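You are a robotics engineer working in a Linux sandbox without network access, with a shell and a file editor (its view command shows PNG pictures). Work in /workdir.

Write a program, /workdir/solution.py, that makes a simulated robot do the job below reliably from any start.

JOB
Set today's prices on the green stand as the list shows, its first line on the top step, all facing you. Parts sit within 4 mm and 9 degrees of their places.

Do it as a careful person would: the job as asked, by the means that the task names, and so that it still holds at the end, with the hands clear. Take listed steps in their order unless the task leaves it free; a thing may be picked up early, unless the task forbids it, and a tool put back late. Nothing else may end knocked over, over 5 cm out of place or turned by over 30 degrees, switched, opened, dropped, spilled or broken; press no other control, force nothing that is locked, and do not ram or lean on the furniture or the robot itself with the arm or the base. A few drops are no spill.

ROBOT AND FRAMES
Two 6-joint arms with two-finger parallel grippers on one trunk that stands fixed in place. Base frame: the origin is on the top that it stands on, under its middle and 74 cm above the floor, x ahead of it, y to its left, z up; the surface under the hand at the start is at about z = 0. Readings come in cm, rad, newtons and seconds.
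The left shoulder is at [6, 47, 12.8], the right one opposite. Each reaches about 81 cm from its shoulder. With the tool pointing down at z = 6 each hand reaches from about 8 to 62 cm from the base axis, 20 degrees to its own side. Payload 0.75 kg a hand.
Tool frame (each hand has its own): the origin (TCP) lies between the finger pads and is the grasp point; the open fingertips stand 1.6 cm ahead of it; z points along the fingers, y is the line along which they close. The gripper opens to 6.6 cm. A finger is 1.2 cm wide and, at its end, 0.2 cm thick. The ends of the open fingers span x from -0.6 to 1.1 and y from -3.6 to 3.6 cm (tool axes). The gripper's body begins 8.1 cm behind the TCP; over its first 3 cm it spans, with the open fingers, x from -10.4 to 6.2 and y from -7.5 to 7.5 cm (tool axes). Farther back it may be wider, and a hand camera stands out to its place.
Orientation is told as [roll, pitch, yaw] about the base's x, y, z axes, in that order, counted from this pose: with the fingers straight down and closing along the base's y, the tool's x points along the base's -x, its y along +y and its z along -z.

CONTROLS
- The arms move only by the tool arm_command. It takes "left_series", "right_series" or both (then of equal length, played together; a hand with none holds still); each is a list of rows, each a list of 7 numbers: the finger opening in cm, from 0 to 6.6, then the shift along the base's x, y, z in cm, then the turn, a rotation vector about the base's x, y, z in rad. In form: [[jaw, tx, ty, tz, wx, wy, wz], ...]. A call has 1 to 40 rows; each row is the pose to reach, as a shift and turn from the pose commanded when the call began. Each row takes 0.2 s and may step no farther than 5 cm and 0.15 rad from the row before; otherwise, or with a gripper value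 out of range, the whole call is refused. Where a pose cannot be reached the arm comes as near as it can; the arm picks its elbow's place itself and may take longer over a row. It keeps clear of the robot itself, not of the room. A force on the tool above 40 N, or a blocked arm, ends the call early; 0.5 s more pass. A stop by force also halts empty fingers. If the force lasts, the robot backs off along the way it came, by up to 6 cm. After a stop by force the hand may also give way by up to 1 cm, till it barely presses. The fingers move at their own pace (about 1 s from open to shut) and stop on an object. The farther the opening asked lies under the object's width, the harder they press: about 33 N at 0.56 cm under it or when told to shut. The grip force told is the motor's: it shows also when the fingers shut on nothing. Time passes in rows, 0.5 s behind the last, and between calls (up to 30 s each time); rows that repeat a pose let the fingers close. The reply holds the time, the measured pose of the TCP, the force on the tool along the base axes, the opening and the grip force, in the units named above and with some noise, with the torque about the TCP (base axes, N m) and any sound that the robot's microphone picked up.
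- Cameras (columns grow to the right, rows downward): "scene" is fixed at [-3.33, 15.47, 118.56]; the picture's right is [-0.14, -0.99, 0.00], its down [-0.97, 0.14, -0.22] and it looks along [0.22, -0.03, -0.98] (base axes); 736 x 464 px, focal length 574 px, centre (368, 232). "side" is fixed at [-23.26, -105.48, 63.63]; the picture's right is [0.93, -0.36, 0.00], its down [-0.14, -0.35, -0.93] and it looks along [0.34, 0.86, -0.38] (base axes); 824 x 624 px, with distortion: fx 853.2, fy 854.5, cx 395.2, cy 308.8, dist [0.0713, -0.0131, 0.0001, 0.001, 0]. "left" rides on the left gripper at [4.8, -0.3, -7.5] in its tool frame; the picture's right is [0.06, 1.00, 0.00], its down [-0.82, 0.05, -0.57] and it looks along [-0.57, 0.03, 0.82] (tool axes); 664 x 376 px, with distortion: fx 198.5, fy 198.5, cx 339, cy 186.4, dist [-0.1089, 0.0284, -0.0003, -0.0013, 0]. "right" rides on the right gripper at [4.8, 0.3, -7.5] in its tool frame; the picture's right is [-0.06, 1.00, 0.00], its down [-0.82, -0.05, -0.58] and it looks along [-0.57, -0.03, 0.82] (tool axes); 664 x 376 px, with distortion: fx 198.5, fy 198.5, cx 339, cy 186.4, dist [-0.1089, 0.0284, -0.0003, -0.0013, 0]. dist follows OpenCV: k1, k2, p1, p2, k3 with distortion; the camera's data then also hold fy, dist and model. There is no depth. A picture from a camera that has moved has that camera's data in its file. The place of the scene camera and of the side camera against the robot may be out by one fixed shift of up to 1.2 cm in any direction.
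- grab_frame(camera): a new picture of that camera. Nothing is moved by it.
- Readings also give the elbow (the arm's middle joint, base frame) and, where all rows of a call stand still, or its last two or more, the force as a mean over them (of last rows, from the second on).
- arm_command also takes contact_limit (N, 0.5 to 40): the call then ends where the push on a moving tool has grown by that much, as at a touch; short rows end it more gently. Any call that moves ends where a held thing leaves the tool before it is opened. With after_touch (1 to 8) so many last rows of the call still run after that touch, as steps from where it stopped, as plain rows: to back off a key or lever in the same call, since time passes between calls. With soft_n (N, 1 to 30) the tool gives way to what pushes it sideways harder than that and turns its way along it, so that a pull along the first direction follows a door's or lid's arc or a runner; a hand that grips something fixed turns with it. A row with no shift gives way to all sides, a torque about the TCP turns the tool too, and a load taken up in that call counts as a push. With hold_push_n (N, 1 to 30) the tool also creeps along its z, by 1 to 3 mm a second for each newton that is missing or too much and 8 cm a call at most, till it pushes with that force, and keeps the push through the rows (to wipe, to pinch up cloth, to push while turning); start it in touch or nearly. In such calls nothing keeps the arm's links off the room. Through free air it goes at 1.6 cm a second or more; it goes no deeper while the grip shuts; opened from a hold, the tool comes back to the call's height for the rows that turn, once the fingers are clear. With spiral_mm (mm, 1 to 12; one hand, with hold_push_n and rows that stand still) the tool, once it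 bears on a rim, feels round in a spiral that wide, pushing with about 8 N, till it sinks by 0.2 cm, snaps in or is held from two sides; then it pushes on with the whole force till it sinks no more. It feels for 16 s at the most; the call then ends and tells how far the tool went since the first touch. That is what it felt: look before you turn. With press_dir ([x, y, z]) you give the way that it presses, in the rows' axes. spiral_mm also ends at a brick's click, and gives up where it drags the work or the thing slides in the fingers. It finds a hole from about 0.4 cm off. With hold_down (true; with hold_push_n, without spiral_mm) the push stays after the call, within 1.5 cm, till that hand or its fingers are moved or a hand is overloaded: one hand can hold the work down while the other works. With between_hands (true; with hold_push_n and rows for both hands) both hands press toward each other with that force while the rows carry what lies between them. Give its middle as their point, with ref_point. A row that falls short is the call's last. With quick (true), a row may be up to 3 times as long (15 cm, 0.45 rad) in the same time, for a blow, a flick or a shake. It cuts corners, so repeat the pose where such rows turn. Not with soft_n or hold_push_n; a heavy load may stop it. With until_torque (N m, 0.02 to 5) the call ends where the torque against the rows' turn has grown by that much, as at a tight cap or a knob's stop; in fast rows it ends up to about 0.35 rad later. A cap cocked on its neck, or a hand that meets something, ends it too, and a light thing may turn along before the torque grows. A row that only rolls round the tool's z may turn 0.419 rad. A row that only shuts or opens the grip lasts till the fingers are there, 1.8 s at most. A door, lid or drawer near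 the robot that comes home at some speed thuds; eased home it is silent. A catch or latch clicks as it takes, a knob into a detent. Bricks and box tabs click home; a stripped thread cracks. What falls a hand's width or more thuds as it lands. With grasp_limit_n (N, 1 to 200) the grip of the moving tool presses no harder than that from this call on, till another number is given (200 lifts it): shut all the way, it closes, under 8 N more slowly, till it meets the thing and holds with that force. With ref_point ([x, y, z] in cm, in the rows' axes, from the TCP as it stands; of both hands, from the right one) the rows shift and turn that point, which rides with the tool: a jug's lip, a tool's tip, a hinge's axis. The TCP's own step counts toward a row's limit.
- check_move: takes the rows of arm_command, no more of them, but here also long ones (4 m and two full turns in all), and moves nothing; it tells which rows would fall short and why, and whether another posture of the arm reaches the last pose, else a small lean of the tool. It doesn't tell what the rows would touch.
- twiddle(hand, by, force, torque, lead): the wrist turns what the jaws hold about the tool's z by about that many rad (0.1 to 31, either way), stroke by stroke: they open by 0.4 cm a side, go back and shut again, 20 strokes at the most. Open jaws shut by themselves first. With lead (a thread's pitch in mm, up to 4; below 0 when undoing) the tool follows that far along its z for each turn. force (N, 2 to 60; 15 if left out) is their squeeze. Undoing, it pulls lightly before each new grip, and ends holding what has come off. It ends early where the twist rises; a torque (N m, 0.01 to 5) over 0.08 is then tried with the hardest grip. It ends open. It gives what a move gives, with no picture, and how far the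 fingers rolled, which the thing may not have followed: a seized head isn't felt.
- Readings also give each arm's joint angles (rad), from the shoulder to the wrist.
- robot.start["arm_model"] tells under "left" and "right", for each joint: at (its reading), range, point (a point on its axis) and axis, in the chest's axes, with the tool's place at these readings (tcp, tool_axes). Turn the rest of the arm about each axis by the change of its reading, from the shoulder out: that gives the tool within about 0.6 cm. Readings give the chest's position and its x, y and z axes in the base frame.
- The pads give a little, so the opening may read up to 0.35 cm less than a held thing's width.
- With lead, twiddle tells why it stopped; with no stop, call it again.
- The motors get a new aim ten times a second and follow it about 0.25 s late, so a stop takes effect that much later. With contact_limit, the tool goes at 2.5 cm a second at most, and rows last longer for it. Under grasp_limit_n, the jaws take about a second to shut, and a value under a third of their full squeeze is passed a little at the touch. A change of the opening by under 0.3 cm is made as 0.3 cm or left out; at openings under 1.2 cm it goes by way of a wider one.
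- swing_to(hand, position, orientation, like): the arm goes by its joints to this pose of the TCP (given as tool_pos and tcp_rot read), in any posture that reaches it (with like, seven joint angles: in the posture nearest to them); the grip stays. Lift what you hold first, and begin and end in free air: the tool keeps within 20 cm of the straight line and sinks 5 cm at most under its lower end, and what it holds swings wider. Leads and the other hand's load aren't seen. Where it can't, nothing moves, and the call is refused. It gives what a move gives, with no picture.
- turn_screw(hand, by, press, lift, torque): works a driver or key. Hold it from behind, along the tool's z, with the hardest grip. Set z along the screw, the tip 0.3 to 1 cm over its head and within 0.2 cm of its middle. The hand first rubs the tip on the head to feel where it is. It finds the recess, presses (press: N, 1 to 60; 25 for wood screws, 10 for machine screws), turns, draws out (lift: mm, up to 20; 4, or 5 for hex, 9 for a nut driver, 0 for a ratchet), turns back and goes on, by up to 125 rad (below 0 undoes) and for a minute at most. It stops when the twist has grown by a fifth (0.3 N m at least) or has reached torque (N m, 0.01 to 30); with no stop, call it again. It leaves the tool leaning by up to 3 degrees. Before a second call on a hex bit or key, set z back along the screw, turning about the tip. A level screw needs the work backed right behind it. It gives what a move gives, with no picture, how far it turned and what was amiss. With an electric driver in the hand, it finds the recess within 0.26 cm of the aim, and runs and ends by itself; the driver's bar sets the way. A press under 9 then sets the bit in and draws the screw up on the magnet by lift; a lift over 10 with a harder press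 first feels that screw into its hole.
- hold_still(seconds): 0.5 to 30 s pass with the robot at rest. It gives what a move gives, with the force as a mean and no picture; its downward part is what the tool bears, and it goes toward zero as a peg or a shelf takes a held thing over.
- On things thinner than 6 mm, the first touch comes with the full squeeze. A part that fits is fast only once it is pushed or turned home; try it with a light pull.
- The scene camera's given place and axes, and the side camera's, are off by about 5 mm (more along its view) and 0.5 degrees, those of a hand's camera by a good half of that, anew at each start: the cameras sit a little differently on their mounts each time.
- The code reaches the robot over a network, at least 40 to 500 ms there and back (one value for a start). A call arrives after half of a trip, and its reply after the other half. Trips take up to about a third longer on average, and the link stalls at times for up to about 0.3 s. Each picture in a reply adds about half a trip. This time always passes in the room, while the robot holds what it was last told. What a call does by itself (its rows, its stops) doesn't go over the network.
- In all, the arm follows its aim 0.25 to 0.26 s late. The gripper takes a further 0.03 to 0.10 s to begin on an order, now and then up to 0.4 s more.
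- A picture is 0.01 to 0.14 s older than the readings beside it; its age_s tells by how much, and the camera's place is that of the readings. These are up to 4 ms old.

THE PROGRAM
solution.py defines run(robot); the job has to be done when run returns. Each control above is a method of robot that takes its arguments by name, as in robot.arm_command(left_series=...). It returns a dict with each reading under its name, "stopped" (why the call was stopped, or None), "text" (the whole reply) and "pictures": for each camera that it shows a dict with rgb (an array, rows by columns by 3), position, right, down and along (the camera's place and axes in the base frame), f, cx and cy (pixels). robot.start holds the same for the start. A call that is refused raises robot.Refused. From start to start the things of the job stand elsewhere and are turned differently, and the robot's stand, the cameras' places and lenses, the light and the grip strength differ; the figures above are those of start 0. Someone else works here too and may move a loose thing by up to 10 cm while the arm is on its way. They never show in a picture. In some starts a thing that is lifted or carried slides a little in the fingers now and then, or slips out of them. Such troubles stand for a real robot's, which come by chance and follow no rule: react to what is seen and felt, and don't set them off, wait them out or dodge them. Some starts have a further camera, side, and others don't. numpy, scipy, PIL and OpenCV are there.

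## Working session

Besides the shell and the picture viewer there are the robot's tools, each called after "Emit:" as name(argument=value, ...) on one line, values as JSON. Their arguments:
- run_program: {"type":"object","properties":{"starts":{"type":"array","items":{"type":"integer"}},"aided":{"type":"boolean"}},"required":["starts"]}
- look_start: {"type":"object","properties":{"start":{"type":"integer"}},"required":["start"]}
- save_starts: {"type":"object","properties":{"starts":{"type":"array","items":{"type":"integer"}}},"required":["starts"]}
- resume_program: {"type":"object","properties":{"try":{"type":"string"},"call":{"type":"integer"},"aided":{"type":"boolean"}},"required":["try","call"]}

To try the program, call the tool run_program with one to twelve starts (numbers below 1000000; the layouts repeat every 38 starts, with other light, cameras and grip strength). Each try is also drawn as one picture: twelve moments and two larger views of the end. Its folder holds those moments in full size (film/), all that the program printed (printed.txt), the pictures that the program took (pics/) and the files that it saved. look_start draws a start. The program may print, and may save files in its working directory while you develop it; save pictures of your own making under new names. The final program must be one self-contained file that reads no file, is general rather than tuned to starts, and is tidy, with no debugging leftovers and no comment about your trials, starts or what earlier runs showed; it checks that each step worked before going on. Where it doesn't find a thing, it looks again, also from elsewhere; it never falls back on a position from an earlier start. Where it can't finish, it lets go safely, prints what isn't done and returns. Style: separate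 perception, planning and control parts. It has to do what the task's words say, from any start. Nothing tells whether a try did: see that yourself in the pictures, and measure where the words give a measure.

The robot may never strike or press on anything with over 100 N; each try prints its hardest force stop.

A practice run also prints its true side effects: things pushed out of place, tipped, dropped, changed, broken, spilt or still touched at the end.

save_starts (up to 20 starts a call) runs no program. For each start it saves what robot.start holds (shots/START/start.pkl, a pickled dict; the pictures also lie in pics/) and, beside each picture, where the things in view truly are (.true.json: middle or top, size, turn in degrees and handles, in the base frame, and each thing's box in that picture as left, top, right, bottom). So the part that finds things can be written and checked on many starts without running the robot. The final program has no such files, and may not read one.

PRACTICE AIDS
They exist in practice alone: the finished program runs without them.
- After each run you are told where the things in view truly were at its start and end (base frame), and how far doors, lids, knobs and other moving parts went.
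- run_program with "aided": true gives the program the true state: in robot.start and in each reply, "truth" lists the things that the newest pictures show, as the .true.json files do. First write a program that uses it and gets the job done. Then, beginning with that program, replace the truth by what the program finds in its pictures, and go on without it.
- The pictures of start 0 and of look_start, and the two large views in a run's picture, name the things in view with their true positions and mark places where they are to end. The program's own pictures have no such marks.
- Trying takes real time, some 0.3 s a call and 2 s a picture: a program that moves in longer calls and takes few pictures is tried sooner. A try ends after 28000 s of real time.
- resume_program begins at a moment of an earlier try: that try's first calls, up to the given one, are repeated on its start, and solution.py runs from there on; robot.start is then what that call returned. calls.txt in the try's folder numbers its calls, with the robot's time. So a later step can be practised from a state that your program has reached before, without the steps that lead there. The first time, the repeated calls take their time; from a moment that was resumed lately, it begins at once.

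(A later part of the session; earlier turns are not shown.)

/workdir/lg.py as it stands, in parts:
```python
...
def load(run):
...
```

View /workdir/v/a.png

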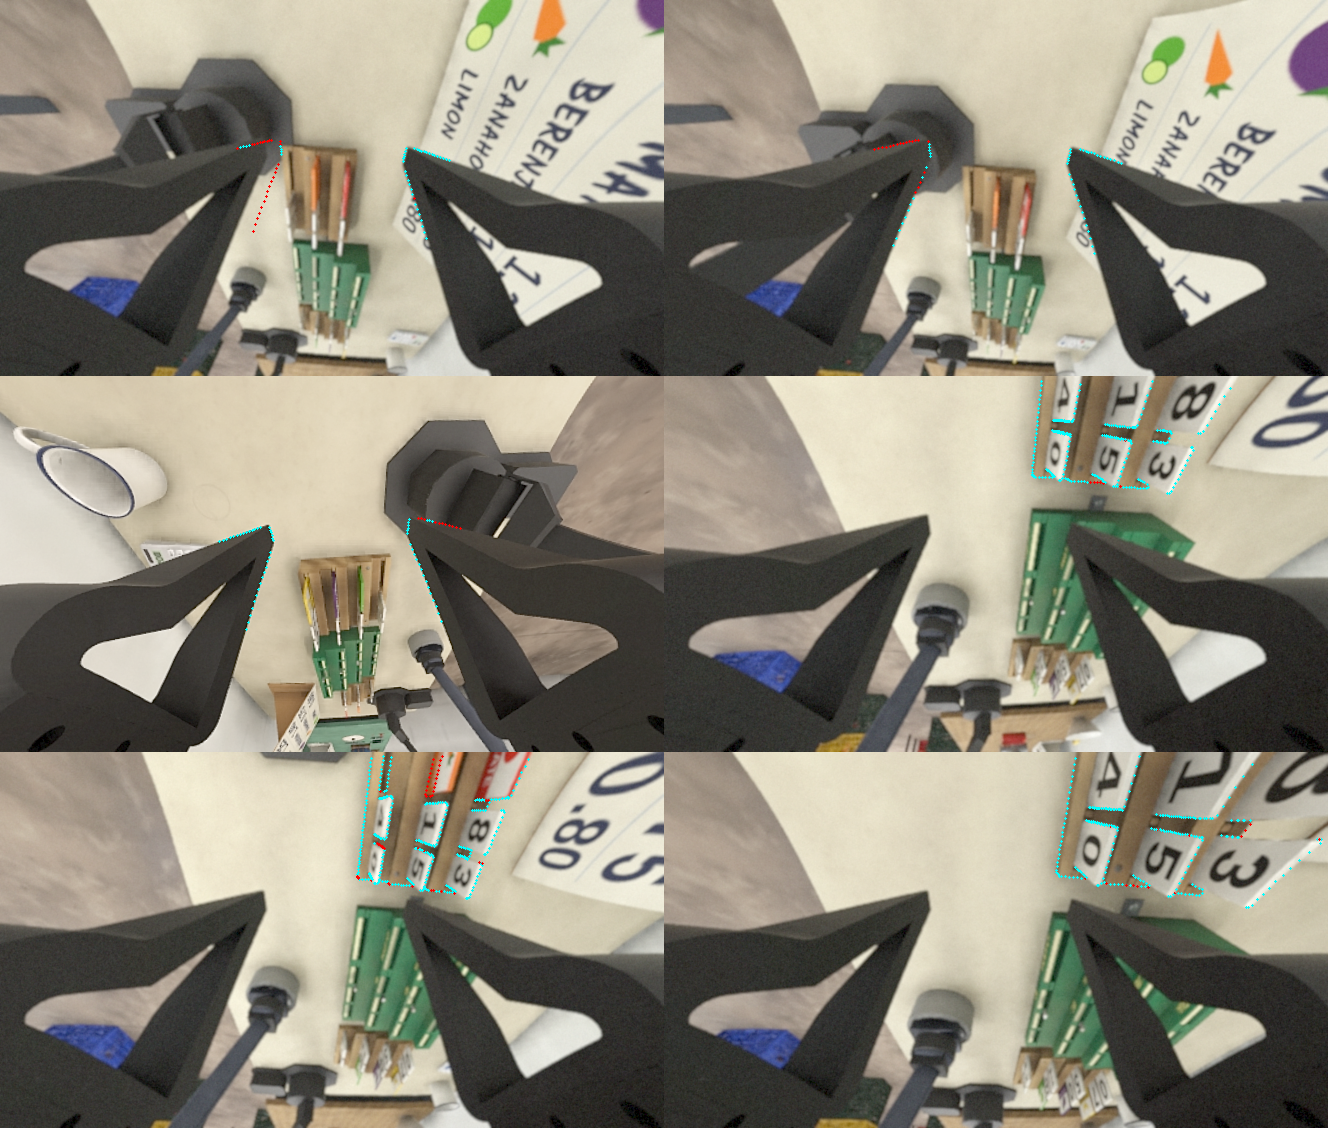

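```bash
cd /workdir && ls runs/009_start1 && python - <<'E'
import pickle,glob
for f in glob.glob('runs/008_start1/*.pkl')+glob.glob('runs/009_start1/*.pkl'):
    d=pickle.load(open(f,'rb'));print(f,type(d),len(d))
    s=str(d)
    import re
    print(s[:900]);i=s.find('short');print('....',s[max(0,i-300):i+500])
E
cat solution.py
```

```text
calls.txt
film
film.png
map.txt
pics
printed.txt
solution.py
import copy
import itertools

import cv2
import numpy as np
from scipy.ndimage import gaussian_filter, gaussian_filter1d, maximum_filter1d
from scipy.optimize import linear_sum_assignment
from scipy.spatial.transform import Rotation


# =============================================================================
# Geometry (cm, rad; a pose is a 4 x 4 matrix)
# =============================================================================

def turn(vector):
    return Rotation.from_rotvec(vector).as_matrix()


def turn_vector(matrix):
    return Rotation.from_matrix(matrix).as_rotvec()


def pose(position=(0, 0, 0), axes=None):
    result = np.eye(4)
    result[:3, 3] = position
    if axes is not None:
        result[:3, :3] = axes
    return result


def inverse(frame):
    return pose(-frame[:3, :3].T @ frame[:3, 3], frame[:3, :3].T)


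def transform(frame, points):
    return np.asarray(points, float) @ frame[:3, :3].T + frame[:3, 3]


def difference(goal, now):
    """Shift and turn, in the parent's axes, that lead from one pose to the other."""
    return np.r_[goal[:3, 3] - now[:3, 3], turn_vector(goal[:3, :3] @ now[:3, :3].T)]


def displaced(frame, step):
    return pose(frame[:3, 3] + step[:3], turn(step[3:]) @ frame[:3, :3])


def raised(frame, height):
    return pose([0, 0, height]) @ frame


def unit(vectors):
    return vectors / (np.linalg.norm(vectors, axis=-1, keepdims=True) + 1e-12)


# =============================================================================
# The parts: sizes and rough colours of the pieces, the stand and the racks
#
# A fixture's frame has x from its front to its back and z up. A piece's frame sits in the middle
# of its foot, with y along its width and z up; its face looks along -x.
# =============================================================================

TABLE = np.array([170.0, 155.0, 120.0])
GREEN = ((25, 80, 42), (20, 64, 34))
WOOD = ((125, 88, 48), (100, 68, 38))
CREAM = (200, 190, 140)
WHITE = (215, 208, 200)
PAPER = (215, 205, 185)

TILE_WIDTH, CARD_WIDTH, PIECE_HEIGHT, PIECE_THICKNESS = 4.0, 8.0, 6.0, 0.5
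SLOT_GAP, SLOT_END_PLAY = 0.87, 0.2
ROW_PITCH = 5.2
STEPS = 4


class Piece:
    """A number tile or a produce card."""

    def __init__(self, width, colour=WHITE):
        self.width = width
        self.colour = np.array(colour, float)
        self.digit, self.legibility = None, 0.0
        self.low = np.array([-PIECE_THICKNESS / 2, -width / 2, 0])
        self.high = np.array([PIECE_THICKNESS / 2, width / 2, PIECE_HEIGHT])

    def box(self, foot=(0, 0, 0), trust=1.0):
        return self.low + foot, self.high + foot, self.colour, 0.68 * self.colour, trust

    def corners(self):
        return np.array(list(itertools.product(*zip(self.low, self.high))))


class Slot:
    """A pocket that holds one piece upright."""

    def __init__(self, fixture, row, column, mouth, width, depth):
        self.fixture, self.row, self.column = fixture, row, column
        self.mouth, self.width, self.depth = np.array(mouth, float), width, depth
        self.floor = self.mouth - [0, 0, depth]
        self.piece = None
        self.trust = 1.0

    def __str__(self):
        return f"slot {self.column + 1} of step {self.row + 1} of the {self.fixture.name}"

    def seat(self):
        """The pose, in the base frame, of a piece that sits here."""
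        return self.fixture.pose @ pose(self.floor)

    def opening(self):
        half = np.array([SLOT_GAP / 2, self.width / 2 + SLOT_END_PLAY, 0.005])
        shade = 0.22 * np.array(self.fixture.colour)
        return self.mouth - half, self.mouth + half, shade, shade, 0.5


class Fixture:
    """The stand or a rack."""

    def __init__(self, name, colour):
        self.name, self.colour = name, colour
        self.steps, self.marks, self.slots = [], [], []
        self.pose = None

    def model(self, without=None):
        contents = [slot.opening() if slot.piece in (None, without) else slot.piece.box(slot.floor, slot.trust)
                    for slot in self.slots]
        return Model(self.steps + self.marks + contents)


def make_stand():
    """Four steps, each with a card slot and three tile slots behind cream strips."""
    stand = Fixture("green stand", GREEN[0])
    columns = ((8.5, CARD_WIDTH), (0.5, TILE_WIDTH), (-5.1, TILE_WIDTH), (-10.3, TILE_WIDTH))
    for row in range(STEPS):
        front, top = ROW_PITCH * row - 9.4, 2.0 + 2.2 * row
        stand.steps.append(([front, -14, 0], [min(front + ROW_PITCH, 9.4), 14, top], *GREEN, 1))
        for column, (y, width) in enumerate(columns):
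            half = width / 2 + 0.09
            stand.marks.append(([front + 0.38, y - half, top], [front + 0.92, y + half, top + 0.03], CREAM, CREAM, 1))
            stand.slots.append(Slot(stand, row, column, [front + 1.6, y, top], width, 1.6))
    return stand


def make_rack(side):
    """Wooden steps, each with two tile slots and, at the outer end, a card slot."""
    rack = Fixture(side + " rack", WOOD[0])
    rows, outward = (3, 1) if side == "left" else (4, -1)
    columns = ((-7, TILE_WIDTH), (-2, TILE_WIDTH), (5, CARD_WIDTH))
    for row in range(rows):
        x, top = ROW_PITCH * (row - (rows - 1) / 2), 1.5 + 1.2 * row
        front, back = x - (2.7 if row else 1.6), x + (2.5 if row < rows - 1 else 1.6)
        rack.steps.append(([front, -10, 0], [back, 10, top], *WOOD, 1))
        for column, (y, width) in enumerate(columns):
            rack.slots.append(Slot(rack, row, column, [x, outward * y, top], width, 1.2))
    return rack


# =============================================================================
# Perception: cameras, and fitting a model's edges to a picture
# =============================================================================

def tint(colours):
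    """Colours on a scale where a change of hue counts more than one of brightness."""
    logs = np.log(np.asarray(colours, np.float32) + 15)
    return logs - 0.65 / 3 * (logs[..., :1] + logs[..., 1:2] + logs[..., 2:])


class View:
    """A picture with its lens and the camera pose that the robot reports."""

    def __init__(self, picture):
        self.rgb = np.asarray(picture["rgb"], np.float32)
        self.height, self.width = self.rgb.shape[:2]
        self.focal = np.array([picture["f"], picture.get("fy", picture["f"])], float)
        self.centre = np.array([picture["cx"], picture["cy"]], float)
        self.dist = np.array(picture.get("dist", np.zeros(5)), float)
        axes = np.column_stack([picture["right"], picture["down"], picture["along"]])
        self.pose = pose(picture["position"], turn(turn_vector(axes)))
        self.hidden = np.zeros((self.height, self.width), np.uint8)

    def straightened(self):
        """The same view through a lens without distortion."""
        lens = np.array([[self.focal[0], 0, self.centre[0]], [0, self.focal[1], self.centre[1]], [0, 0, 1]])
        view = copy.copy(self)
        view.rgb, view.dist = cv2.undistort(self.rgb, lens, self.dist), np.zeros(5)
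        return view

    def project(self, points):
        """Pixels of points given in the camera's frame."""
        depth = np.maximum(points[..., 2], 0.3)
        x, y = points[..., 0] / depth, points[..., 1] / depth
        k1, k2, p1, p2, k3 = self.dist
        r2 = np.minimum(x * x + y * y, 4.0)
        gain = 1 + r2 * (k1 + r2 * (k2 + r2 * k3))
        u = x * gain + 2 * p1 * x * y + p2 * (r2 + 2 * x * x)
        v = y * gain + 2 * p2 * x * y + p1 * (r2 + 2 * y * y)
        return np.stack([u, v], -1) * self.focal + self.centre

    def rays(self, pixels):
        """Directions (z = 1) through pixels, in the camera's frame."""
        pixels = np.asarray(pixels, float)
        rays = np.ones(pixels.shape[:-1] + (3,))
        rays[..., :2] = (pixels - self.centre) / self.focal
        for _ in range(8):
            rays[..., :2] += 0.9 * (pixels - self.project(rays)) / self.focal
        return rays

    def shows(self, pixels, margin=3):
        u, v = pixels[..., 0], pixels[..., 1]
        inside = (u > margin) & (u < self.width - 1 - margin) & (v > margin) & (v < self.height - 1 - margin)
        columns = np.clip(u, 0, self.width - 1).astype(int)
        rows = np.clip(v, 0, self.height - 1).astype(int)
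        return inside & (self.hidden[rows, columns] == 0)

    def colours(self, pixels, image=None):
        """Colours at a two-dimensional array of pixels."""
        grid = np.clip(pixels, -1e4, 1e4).astype(np.float32)
        return cv2.remap(self.rgb if image is None else image, grid, None, cv2.INTER_LINEAR,
                         borderMode=cv2.BORDER_REPLICATE)

    def hide(self, points, margin):
        """Leave out what lies behind the convex body with these corners (camera frame)."""
        share = np.linspace(0, 1, 5)[:, None, None, None]
        dense = (points[None, :, None] * share + points[None, None, :] * (1 - share)).reshape(-1, 3)
        hull = cv2.convexHull(np.clip(self.project(dense), -3000, 3000).astype(np.int32))
        cv2.fillConvexPoly(self.hidden, hull, 1)
        cv2.polylines(self.hidden, [hull], True, 1, 2 * margin + 1)


class Model:
    """Coloured boxes in one frame: (low corner, high corner, top colour, side colour, trust)."""

    def __init__(self, boxes, spacing=0.4):
        self.low, self.high, self.top, self.side, self.trust = (
            np.array(column, float) for column in zip(*boxes))
        shares, tangents, owners = [], [], []
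        for index, size in enumerate(self.high - self.low):
            if self.trust[index] == 0:
                continue
            flat = size[2] < 0.1
            for axis, a, b in itertools.product(range(3), (0, 1), (0, 1)):
                if flat and (axis == 2 or b == 0):
                    continue
                count = max(2, int(round(size[axis] / spacing)))
                margin = min(0.18 / size[axis], 0.4)
                share = np.tile(np.insert([float(a), float(b)], axis, 0.0), (count, 1))
                share[:, axis] = np.linspace(margin, 1 - margin, count)
                shares.append(share)
                tangents.append(np.tile(np.eye(3)[axis], (count, 1)))
                owners.append(np.full(count, index))
        self.shares, self.tangents, self.owners = map(np.concatenate, (shares, tangents, owners))
        self.points = self.low[self.owners] + self.shares * (self.high - self.low)[self.owners]

    def cast(self, origin, directions):
        """Distance to the first box on each ray (inf for none), its colour and its index."""
        scales = 1 / np.where(np.abs(directions) < 1e-9, 1e-9, directions).astype(np.float32)
        entry, leave = -np.inf, np.inf
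        for scale, low, high in zip(scales.T, np.float32(self.low - origin).T, np.float32(self.high - origin).T):
            a, b = np.outer(scale, low), np.outer(scale, high)
            crossing = np.minimum(a, b)
            entry, leave = np.maximum(entry, crossing), np.minimum(leave, np.maximum(a, b))
        entry[(entry > leave) | (entry < 0)] = np.inf
        ray, box = np.arange(len(directions)), entry.argmin(1)
        on_top = crossing[ray, box] == entry[ray, box]
        return entry[ray, box], np.where(on_top[:, None], self.top[box], self.side[box]), box

    def edges(self, view, placed, backdrop=None):
        """Indices of the edge points in sight, and the step of colour expected across each."""
        points = transform(placed, self.points)
        chosen = np.flatnonzero((points[:, 2] > 1) & view.shows(view.project(points)))
        eye = inverse(placed)[:3, 3]
        sight = self.points[chosen] - eye
        chosen = chosen[self.cast(eye, unit(sight))[0] > np.linalg.norm(sight, axis=1) - 0.06]
        pixels, normals = self.outline(view, placed, chosen)
        sides = []
        for offset in (-1.0, 1.0):
            rays = view.rays(pixels + offset * normals)
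            distance, colour, _ = self.cast(eye, rays @ placed[:3, :3])
            behind = TABLE if backdrop is None else backdrop(pixels + 2.5 * offset * normals)
            sides.append(np.where(np.isinf(distance)[:, None], behind, colour))
        step = tint(sides[1]) - tint(sides[0])
        clear = np.linalg.norm(step, axis=1) > 0.24
        return chosen[clear], step[clear]

    def outline(self, view, placed, chosen):
        """Pixels of edge points and the edges' normals in the picture."""
        points = transform(placed, self.points[chosen])
        pixels = view.project(points)
        along = unit(view.project(points + 0.02 * self.tangents[chosen] @ placed[:3, :3].T) - pixels)
        return pixels, along[:, ::-1] * [-1, 1]


class Fit:
    """A model's pose in the camera's frame, with how well the picture bears it out."""

    def __init__(self, placed, chosen=(), matched=(), covariance=None):
        self.placed = placed
        self.chosen, self.matched = np.asarray(chosen, int), np.asarray(matched, bool)
        self.count = int(self.matched.sum())
        self.share = self.count / max(len(self.chosen), 1)
        self.covariance = np.eye(6) if covariance is None else covariance


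def find_edges(view, pixels, normals, steps, reach):
    """Offsets along each normal of the three best steps of the expected colour, with their weights."""
    offsets = np.arange(-reach - 1.5, reach + 1.6, 0.5)
    line = pixels[:, None] + offsets[None, :, None] * normals[:, None]
    along = (normals[:, ::-1] * [-1, 1])[:, None]
    profile = sum(view.colours(line + side * along) for side in (-0.8, 0.0, 0.8)) / 3
    slope = np.linalg.norm(profile[:, 4:] + profile[:, 3:-1] - profile[:, 1:-3] - profile[:, :-4], axis=2)
    tints = tint(profile)
    change = tints[:, 6:] - tints[:, :-6]
    strength = np.einsum("nsc,nc->ns", change, unit(steps))
    before, here, after = slope[:, :-2], slope[:, 1:-1], slope[:, 2:]
    peak = (here > before) & (here >= after) & (here > 10)
    strength = np.where(peak & (strength > np.maximum(0.55 * np.linalg.norm(change, axis=2), 0.06)), strength, 0)
    exact = offsets[3:-3] + 0.25 * (after - before) / np.maximum(2 * here - before - after, 1e-3)
    best = np.argsort(-strength, axis=1)[:, :3]
    strength = np.take_along_axis(strength, best, 1)
    weight = np.minimum(strength / 0.25, 1) * strength / (strength[:, :1] + 1e-6)
    return np.where(weight > 0, np.take_along_axis(exact, best, 1), 0), weight


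def swing_candidates(view, model, placed, span, keep):
    """The turns of the camera, up to span pixels, that lay most model edges on picture edges."""
    chosen, steps = model.edges(view, placed)
    if len(chosen) < 10:
        return [placed]
    stride = max(1, len(chosen) // 250)
    chosen, steps = chosen[::stride], unit(steps[::stride])
    smooth = tint(cv2.GaussianBlur(view.rgb, (0, 0), 1.3))
    grid = np.arange(-span, span + 1, 2.0)
    shifts = np.stack(np.meshgrid(grid, grid), -1).reshape(-1, 2)
    middle = unit(transform(placed, model.points[chosen]).mean(0))
    found = []
    for roll in np.arange(-2, 3) * min(0.035, span / 500):
< truncated lines 344-890 >
...clip(self.play[joint] - gain[1] * surplus, 1e-3, 0.04)
            self.cover[joint] = cover - np.outer(gain, row @ cover)


class Arm:
    """Turns poses and small corrections into rows for the robot."""

    def __init__(self, robot, side):
        self.robot, self.side = robot, side
        self.chain = Chain(robot.start, side)
        self.friction = Friction()
        self.note(robot.start)
        self.jaw = min(self.opening, WIDE_OPEN)

    def note(self, reply):
        angles = reply[self.side + "_tcp_rot"]
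        self.reading = pose(reply[self.side + "_tool_pos"], Rotation.from_euler("xyz", angles).as_matrix() @ DOWN)
        self.joints = np.array(reply[self.side + "_joint angles"])[Chain.TURNING]
        self.opening = reply[self.side + "_gripper_width"]
        self.force = np.array(reply[self.side + "_wrist_force"])
        self.stopped = reply["stopped"] or ("out of reach" if "out of reach" in reply["text"] else None)

    def commanded(self):
        return self.chain.forward(self.joints + self.friction.lead)[0]

    def play(self, origin, poses):
        rows = [[float(self.jaw)] + difference(goal, origin).tolist() for goal in poses]
        try:
            self.note(self.robot.arm_command(**{self.side + "_series": rows}))
        except self.robot.Refused as refusal:
            raise Trouble(f"a move of the {self.side} arm was refused: {refusal}") from refusal

    def check(self):
        if self.stopped:
            raise Trouble(f"the {self.side} arm was stopped: {self.stopped}")

    def travel(self, waypoints, pace=3.0):
        """Go through the waypoints in straight lines that start and end gently."""
        here = origin = self.commanded()
        poses = []
        for goal in waypoints:
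            step = difference(goal, here)
            count = int(np.ceil(1.5 * max(np.linalg.norm(step[:3]) / pace, np.linalg.norm(step[3:]) / 0.14, 1)))
            shares = np.arange(1, count + 1) / count
            poses += [displaced(here, step * share * share * (3 - 2 * share)) for share in shares]
            here = goal
        poses.append(here)
        for first in range(0, len(poses), 40):
            part = poses[first:first + 40]
            joints = [self.joints + self.friction.lead]
            for goal in part:
                joints.append(self.chain.solve(goal, joints[-1]))
            self.play(origin, part)
            self.friction.travelled(np.diff(joints, axis=0))
            self.check()
            origin = part[-1]

    def nudge(self, step, point, tolerance, pace=0.6, free=True):
        """Shift and turn a point of the tool by a little, taking up each joint's slack first.

        Joints that would have to reverse are spared where the tolerance allows. Without free, the
        tool may meet something, so nothing is learnt from a joint that does not follow.
        """
        tool, jacobian = self.chain.forward(self.joints)
        jacobian[:3] += np.cross(jacobian[3:].T, tool[:3, :3] @ point).T
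        scaled, aim = jacobian / tolerance[:, None], step / tolerance
        options = []
        for used in itertools.product((1.0, 0.0), repeat=6):
            columns = scaled * used
            wanted = np.linalg.solve(columns.T @ columns + 4 * np.eye(6), columns.T @ aim)
            scatter = (4e-4 * np.array(used) + 0.08 * np.abs(self.friction.slack(wanted))) * scaled
            options.append((np.sum((scaled @ wanted - aim) ** 2) + np.sum(scatter ** 2), wanted))
        wanted = min(options[:-1], key=lambda option: option[0])[1]
        slack = self.friction.slack(wanted)
        count = int(np.ceil(max(np.linalg.norm(step[:3]) / pace, np.abs(wanted).max() / 0.05)))
        shares = np.minimum(np.arange(count + 3) / count, 1)
        before, command = self.joints, self.joints + self.friction.lead
        self.play(self.commanded(), [self.chain.forward(command + slack + share * wanted)[0] for share in shares])
        if self.stopped or free and np.abs(wanted).max() > 0.06:
            self.friction.travelled([slack + wanted])
        else:
            self.friction.nudged(slack + wanted, wanted * free, self.joints - before)
        dev("nudge", side=self.side, wanted=wanted, slack=slack, moved=self.joints - before, play=self.friction.play.copy(), q=before, free=free)  # DEV
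        self.check()

    def grip(self, jaw, rows=3):
        self.jaw = jaw
        here = np.eye(4)
        self.play(here, [here] * rows)


# =============================================================================
# Control: one hand, steered by its camera
# =============================================================================

GRASP_TOLERANCE = np.array([0.15, 0.3, 0.25, 0.035, 0.025, 0.025])
ENTRY_TOLERANCE = np.array([0.07, 0.07, 0.2, 0.025, 0.025, 0.025])
SEARCH_PATTERN = ((0, 0), (0, 0), (0, 0.2), (0, -0.2), (0.18, 0), (-0.18, 0), (0, 0.4), (0, -0.4))


class Hand:
    """An arm with its camera. Its poses are true ones: the readings, corrected by what was seen."""

    def __init__(self, robot, side):
        self.robot, self.side = robot, side
        self.arm = Arm(robot, side)
        self.stated_mount = self.mount = None
        self.errors, self.sight = [], None
        self.piece = self.hold = self.first_hold = None

    def picture(self):
        return View(self.robot.grab_frame(camera=self.side)["pictures"][self.side])

    def calibrate(self):
        """Find where the camera sits against the fingertips."""
        for shift in ([0, 0, 0], [-3, 4, 0], [0, 8, 3]):
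            if any(shift):
                self.arm.travel([pose(np.multiply(shift, [1, OUTWARD[self.side], 1])) @ rest_pose(self.side)])
            view = self.picture()
            self.stated_mount = inverse(self.arm.reading) @ view.pose
            fit = fit_model(view, FingerOutline(self.arm.opening), inverse(self.stated_mount), np.zeros(3),
                            [0.4, 0.4, 0.4, 0.005, 0.005, 0.005], 20)
            dev("calib", side=self.side, share=fit.share, off=difference(self.stated_mount @ fit.placed, np.eye(4)))  # DEV
            if fit.share > 0.7:
                self.mount = inverse(fit.placed)
                return
        raise Trouble(f"the {self.side} camera does not show its fingers clearly")

    def error_near(self, tool):
        """The reading's error as last seen near this pose, and how near that was."""
        if not self.errors:
            return np.zeros(6), np.inf
        apart = [np.linalg.norm(difference(tool, seen) * [1, 1, 1, 20, 20, 20]) for seen, _ in self.errors]
        best = np.argmin(apart + 0.02 * np.arange(len(apart), 0, -1))
        return self.errors[best][1], apart[best]

    def tool(self):
        return displaced(self.arm.reading, self.error_near(self.arm.reading)[0])

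    def travel(self, waypoints, pace=3.0):
        self.arm.travel([displaced(goal, -self.error_near(goal)[0]) for goal in waypoints], pace)

    def park(self):
        here = self.tool()
        if np.linalg.norm(difference(rest_pose(self.side), here)) > 5:
            self.travel([raised(here, max(20 - here[2, 3], 0)), rest_pose(self.side)], 4.5)

    def hide_fingers(self, view):
        view.hidden[:] = 0
        for sign, hull in itertools.product((-1, 1), FINGER_HULLS):
            opening = max(self.arm.opening, PIECE_THICKNESS)
            view.hide(transform(inverse(self.mount), finger_points(hull, opening, sign)), 2)

    def look(self, fixture):
        """Take a picture and find the tool's pose against a fixture, and a held piece's in the tool."""
        if self.sight and self.sight[0] is self.arm.reading and self.sight[1] is fixture:
            return self.sight[2:]
        model = fixture.model()
        for wide in (False, True):
            view = self.picture()
            self.hide_fingers(view)
            if self.piece:
                view.hide(transform(inverse(self.mount) @ self.hold, self.piece.corners()), 3)
            reading = view.pose @ inverse(self.stated_mount)
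            error, apart = self.error_near(reading)
            expected = displaced(reading, error)
            span = 56 if wide or apart > 25 else 24 if apart > 4 else 8
            fit = fit_model(view, model, inverse(expected @ self.mount) @ fixture.pose,
                            transform(inverse(fixture.pose), expected[:3, 3]),
                            np.array([1, 1, 1, 0.06, 0.06, 0.06]) * span / 24, span)
            tool = fixture.pose @ inverse(self.mount @ fit.placed)
            dev("look", side=self.side, name=fixture.name, model=model, fit=fit, tool=tool, jump=difference(tool, expected), error=difference(tool, reading), mount=self.mount, opening=self.arm.opening, span=span)  # DEV
            if fit.count >= 60 and fit.share >= 0.45:
                break
        else:
            raise Trouble(f"the {self.side} camera does not find the {fixture.name}")
        self.errors.append((reading, difference(tool, reading)))
        view.pose = tool @ self.mount
        self.hide_fingers(view)
        if self.piece:
            self.watch_piece(view, tool, fixture)
        self.sight = (self.arm.reading, fixture, tool, view)
        return tool, view

    def holds(self):
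        return abs(self.arm.opening - PIECE_THICKNESS + 0.1) < 0.25

    def watch_piece(self, view, tool, fixture):
        """Find how the piece lies in the fingers: as it was taken, as it was last seen, or slid."""
        if not self.holds():
            raise Trouble(f"the piece has left the {self.side} hand")
        for hold in (self.first_hold, self.hold):
            found, slid = find_piece(view, self.piece, tool @ hold, OUTWARD[self.side], fixture, (0.1, 0.025))
            if found is not None and not slid:
                break
        if found is not None:
            self.hold = inverse(tool) @ found

    def error(self, fixture, goal):
        """Look how far the tool, or the foot of the piece that it holds, is from a pose."""
        tool, _ = self.look(fixture)
        dev("steer", error=difference(goal, tool @ self.hold if self.piece else tool), at=tool @ self.hold if self.piece else tool, held=bool(self.piece))  # DEV
        return difference(goal, tool @ self.hold if self.piece else tool)

    def nudge(self, step, tolerance, **options):
        self.arm.nudge(np.array(step, float), self.hold[:3, 3] if self.piece else np.zeros(3), tolerance, **options)

    def steer(self, fixture, goal, tolerance, tries):
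        """Bring the tool, or the foot of the piece that it holds, to a pose."""
        for attempt in range(tries):
            error = self.error(fixture, goal)
            if np.all(np.abs(error) < tolerance * (1 + 0.15 * attempt)):
                return
            self.nudge(error, tolerance)
        raise Trouble(f"the {self.side} hand does not get to its place at the {fixture.name}")

    def pick(self, slot, lean, fixtures):
        """Take the piece out of a slot."""
        grasp = slot.seat() @ grasp_pose(self.side, slot.piece, lean)
        self.arm.jaw = AJAR
        here = self.tool()
        height = skyline(fixtures, here[:3, 3], grasp[:3, 3], 6.0) + 2 + CLEARANCE
        self.travel([raised(here, max(height - here[2, 3], 0)), raised(grasp, height - grasp[2, 3])], 4.5)
        self.steer(slot.fixture, raised(grasp, 3.4), 2 * GRASP_TOLERANCE, 6)
        self.steer(slot.fixture, grasp, GRASP_TOLERANCE, 7)
        self.arm.grip(0.0, 4)
        dev("gripped", opening=self.arm.opening)  # DEV
        if not self.holds():
            raise Trouble(f"the fingers did not close on the piece in {slot}")
        tool, _ = self.look(slot.fixture)
        self.hold = self.first_hold = inverse(tool) @ slot.seat()
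        self.piece, slot.piece = slot.piece, None
        self.nudge([0, 0, slot.depth + 1, 0, 0, 0], GRASP_TOLERANCE)

    def place(self, slot, fixtures):
        """Carry the held piece to a slot, seat it there and let go."""
        seat, here = slot.seat(), self.tool() @ self.hold
        height = carrying_height(fixtures, self.piece, here[:3, 3], seat[:3, 3])
        self.travel([raised(foot, height - foot[2, 3]) @ inverse(self.hold) for foot in (here, seat)])
        tolerance = ENTRY_TOLERANCE * [1, 1, 1, 1, 1, TILE_WIDTH / self.piece.width]
        self.steer(slot.fixture, raised(seat, height - seat[2, 3]), np.array([0.6, 0.4, 2, 0.05, 0.06, 0.06]), 5)
        self.steer(slot.fixture, raised(seat, slot.depth + 1.6), 4 * tolerance, 6)
        if not any(self.enter(slot, offset, tolerance) for offset in SEARCH_PATTERN):
            raise Trouble(f"the piece does not go into {slot}")
        self.arm.grip(AJAR)
        slot.piece, slot.trust, self.piece = self.piece, 0.0, None
        self.nudge([0, 0, 3.5, 0, 0, 0], GRASP_TOLERANCE, pace=1.0)

    def enter(self, slot, offset, tolerance):
        """Lower the piece into a slot by small, light steps. Where it is blocked, lift it and give False."""
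        goal, blocked, aim = slot.seat() @ pose([*offset, 0]), 0, np.inf
        for attempt in range(16):
            error = self.error(slot.fixture, goal)
            over = -error[2] - slot.depth
            dev("force", force=self.arm.force, over=over, aim=aim)  # DEV
            if error[2] > -0.3:
                return True
            blocked += aim < 0 and over > aim + 0.3
            if blocked > 2:
                break
            lined_up = np.all(np.delete(np.abs(error) < tolerance * (1.4 + 0.08 * attempt), 2))
            if over < -0.45:
                aim = -slot.depth - 0.2 * blocked
            elif lined_up and over < 0.55:
                aim = over - 0.55 - 0.15 * blocked
            else:
                aim = min(max(0.45 * over, 0.2), over + 0.15)
            error[2] = aim - over
            self.nudge(error, tolerance, pace=0.4, free=aim > 0.1)
        self.nudge([0, 0, 0.6 - over, 0, 0, 0], tolerance, free=False)
        return False

    def sees_seated(self, slot):
        """Whether the piece under the hand sits in its slot."""
        _, view = self.look(slot.fixture)
        found, _ = find_piece(view, slot.piece, slot.seat(), OUTWARD[self.side], slot.fixture, (0.2, 0.05))
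        return found is not None and np.all(np.abs(transform(inverse(slot.seat()) @ found, PIECE_PIVOT) - PIECE_PIVOT) < 0.4)

def run(robot):
    arm=Arm(robot,'left');out=open('map.txt','w')
    def ok(P,jaw): return 'short by' not in robot.check_move(left_series=[[jaw]+difference(P,arm.commanded()).tolist()])['text']
    for jaw,cases in ((2.4,[(z,l) for z in (4.5,5.5,6.5,7.5,8.5) for l in (-30,-15,0,12)]),(1.4,[(5.5,0),(6.5,0)]),(0,[(5.5,0)])):
        arm.jaw=jaw;arm.travel([pose([18,32,14],working_axes('left'))]);arm.grip(jaw)
        for z,lean in cases:
            lo,hi=33,43
            while hi-lo>.2:
                y=(lo+hi)/2
                if ok(pose([15.8,y,z],working_axes('left',np.radians(lean))),jaw): lo=y
                else: hi=y
            print(jaw,z,lean,round(lo,1),file=out)
    out.close()
```

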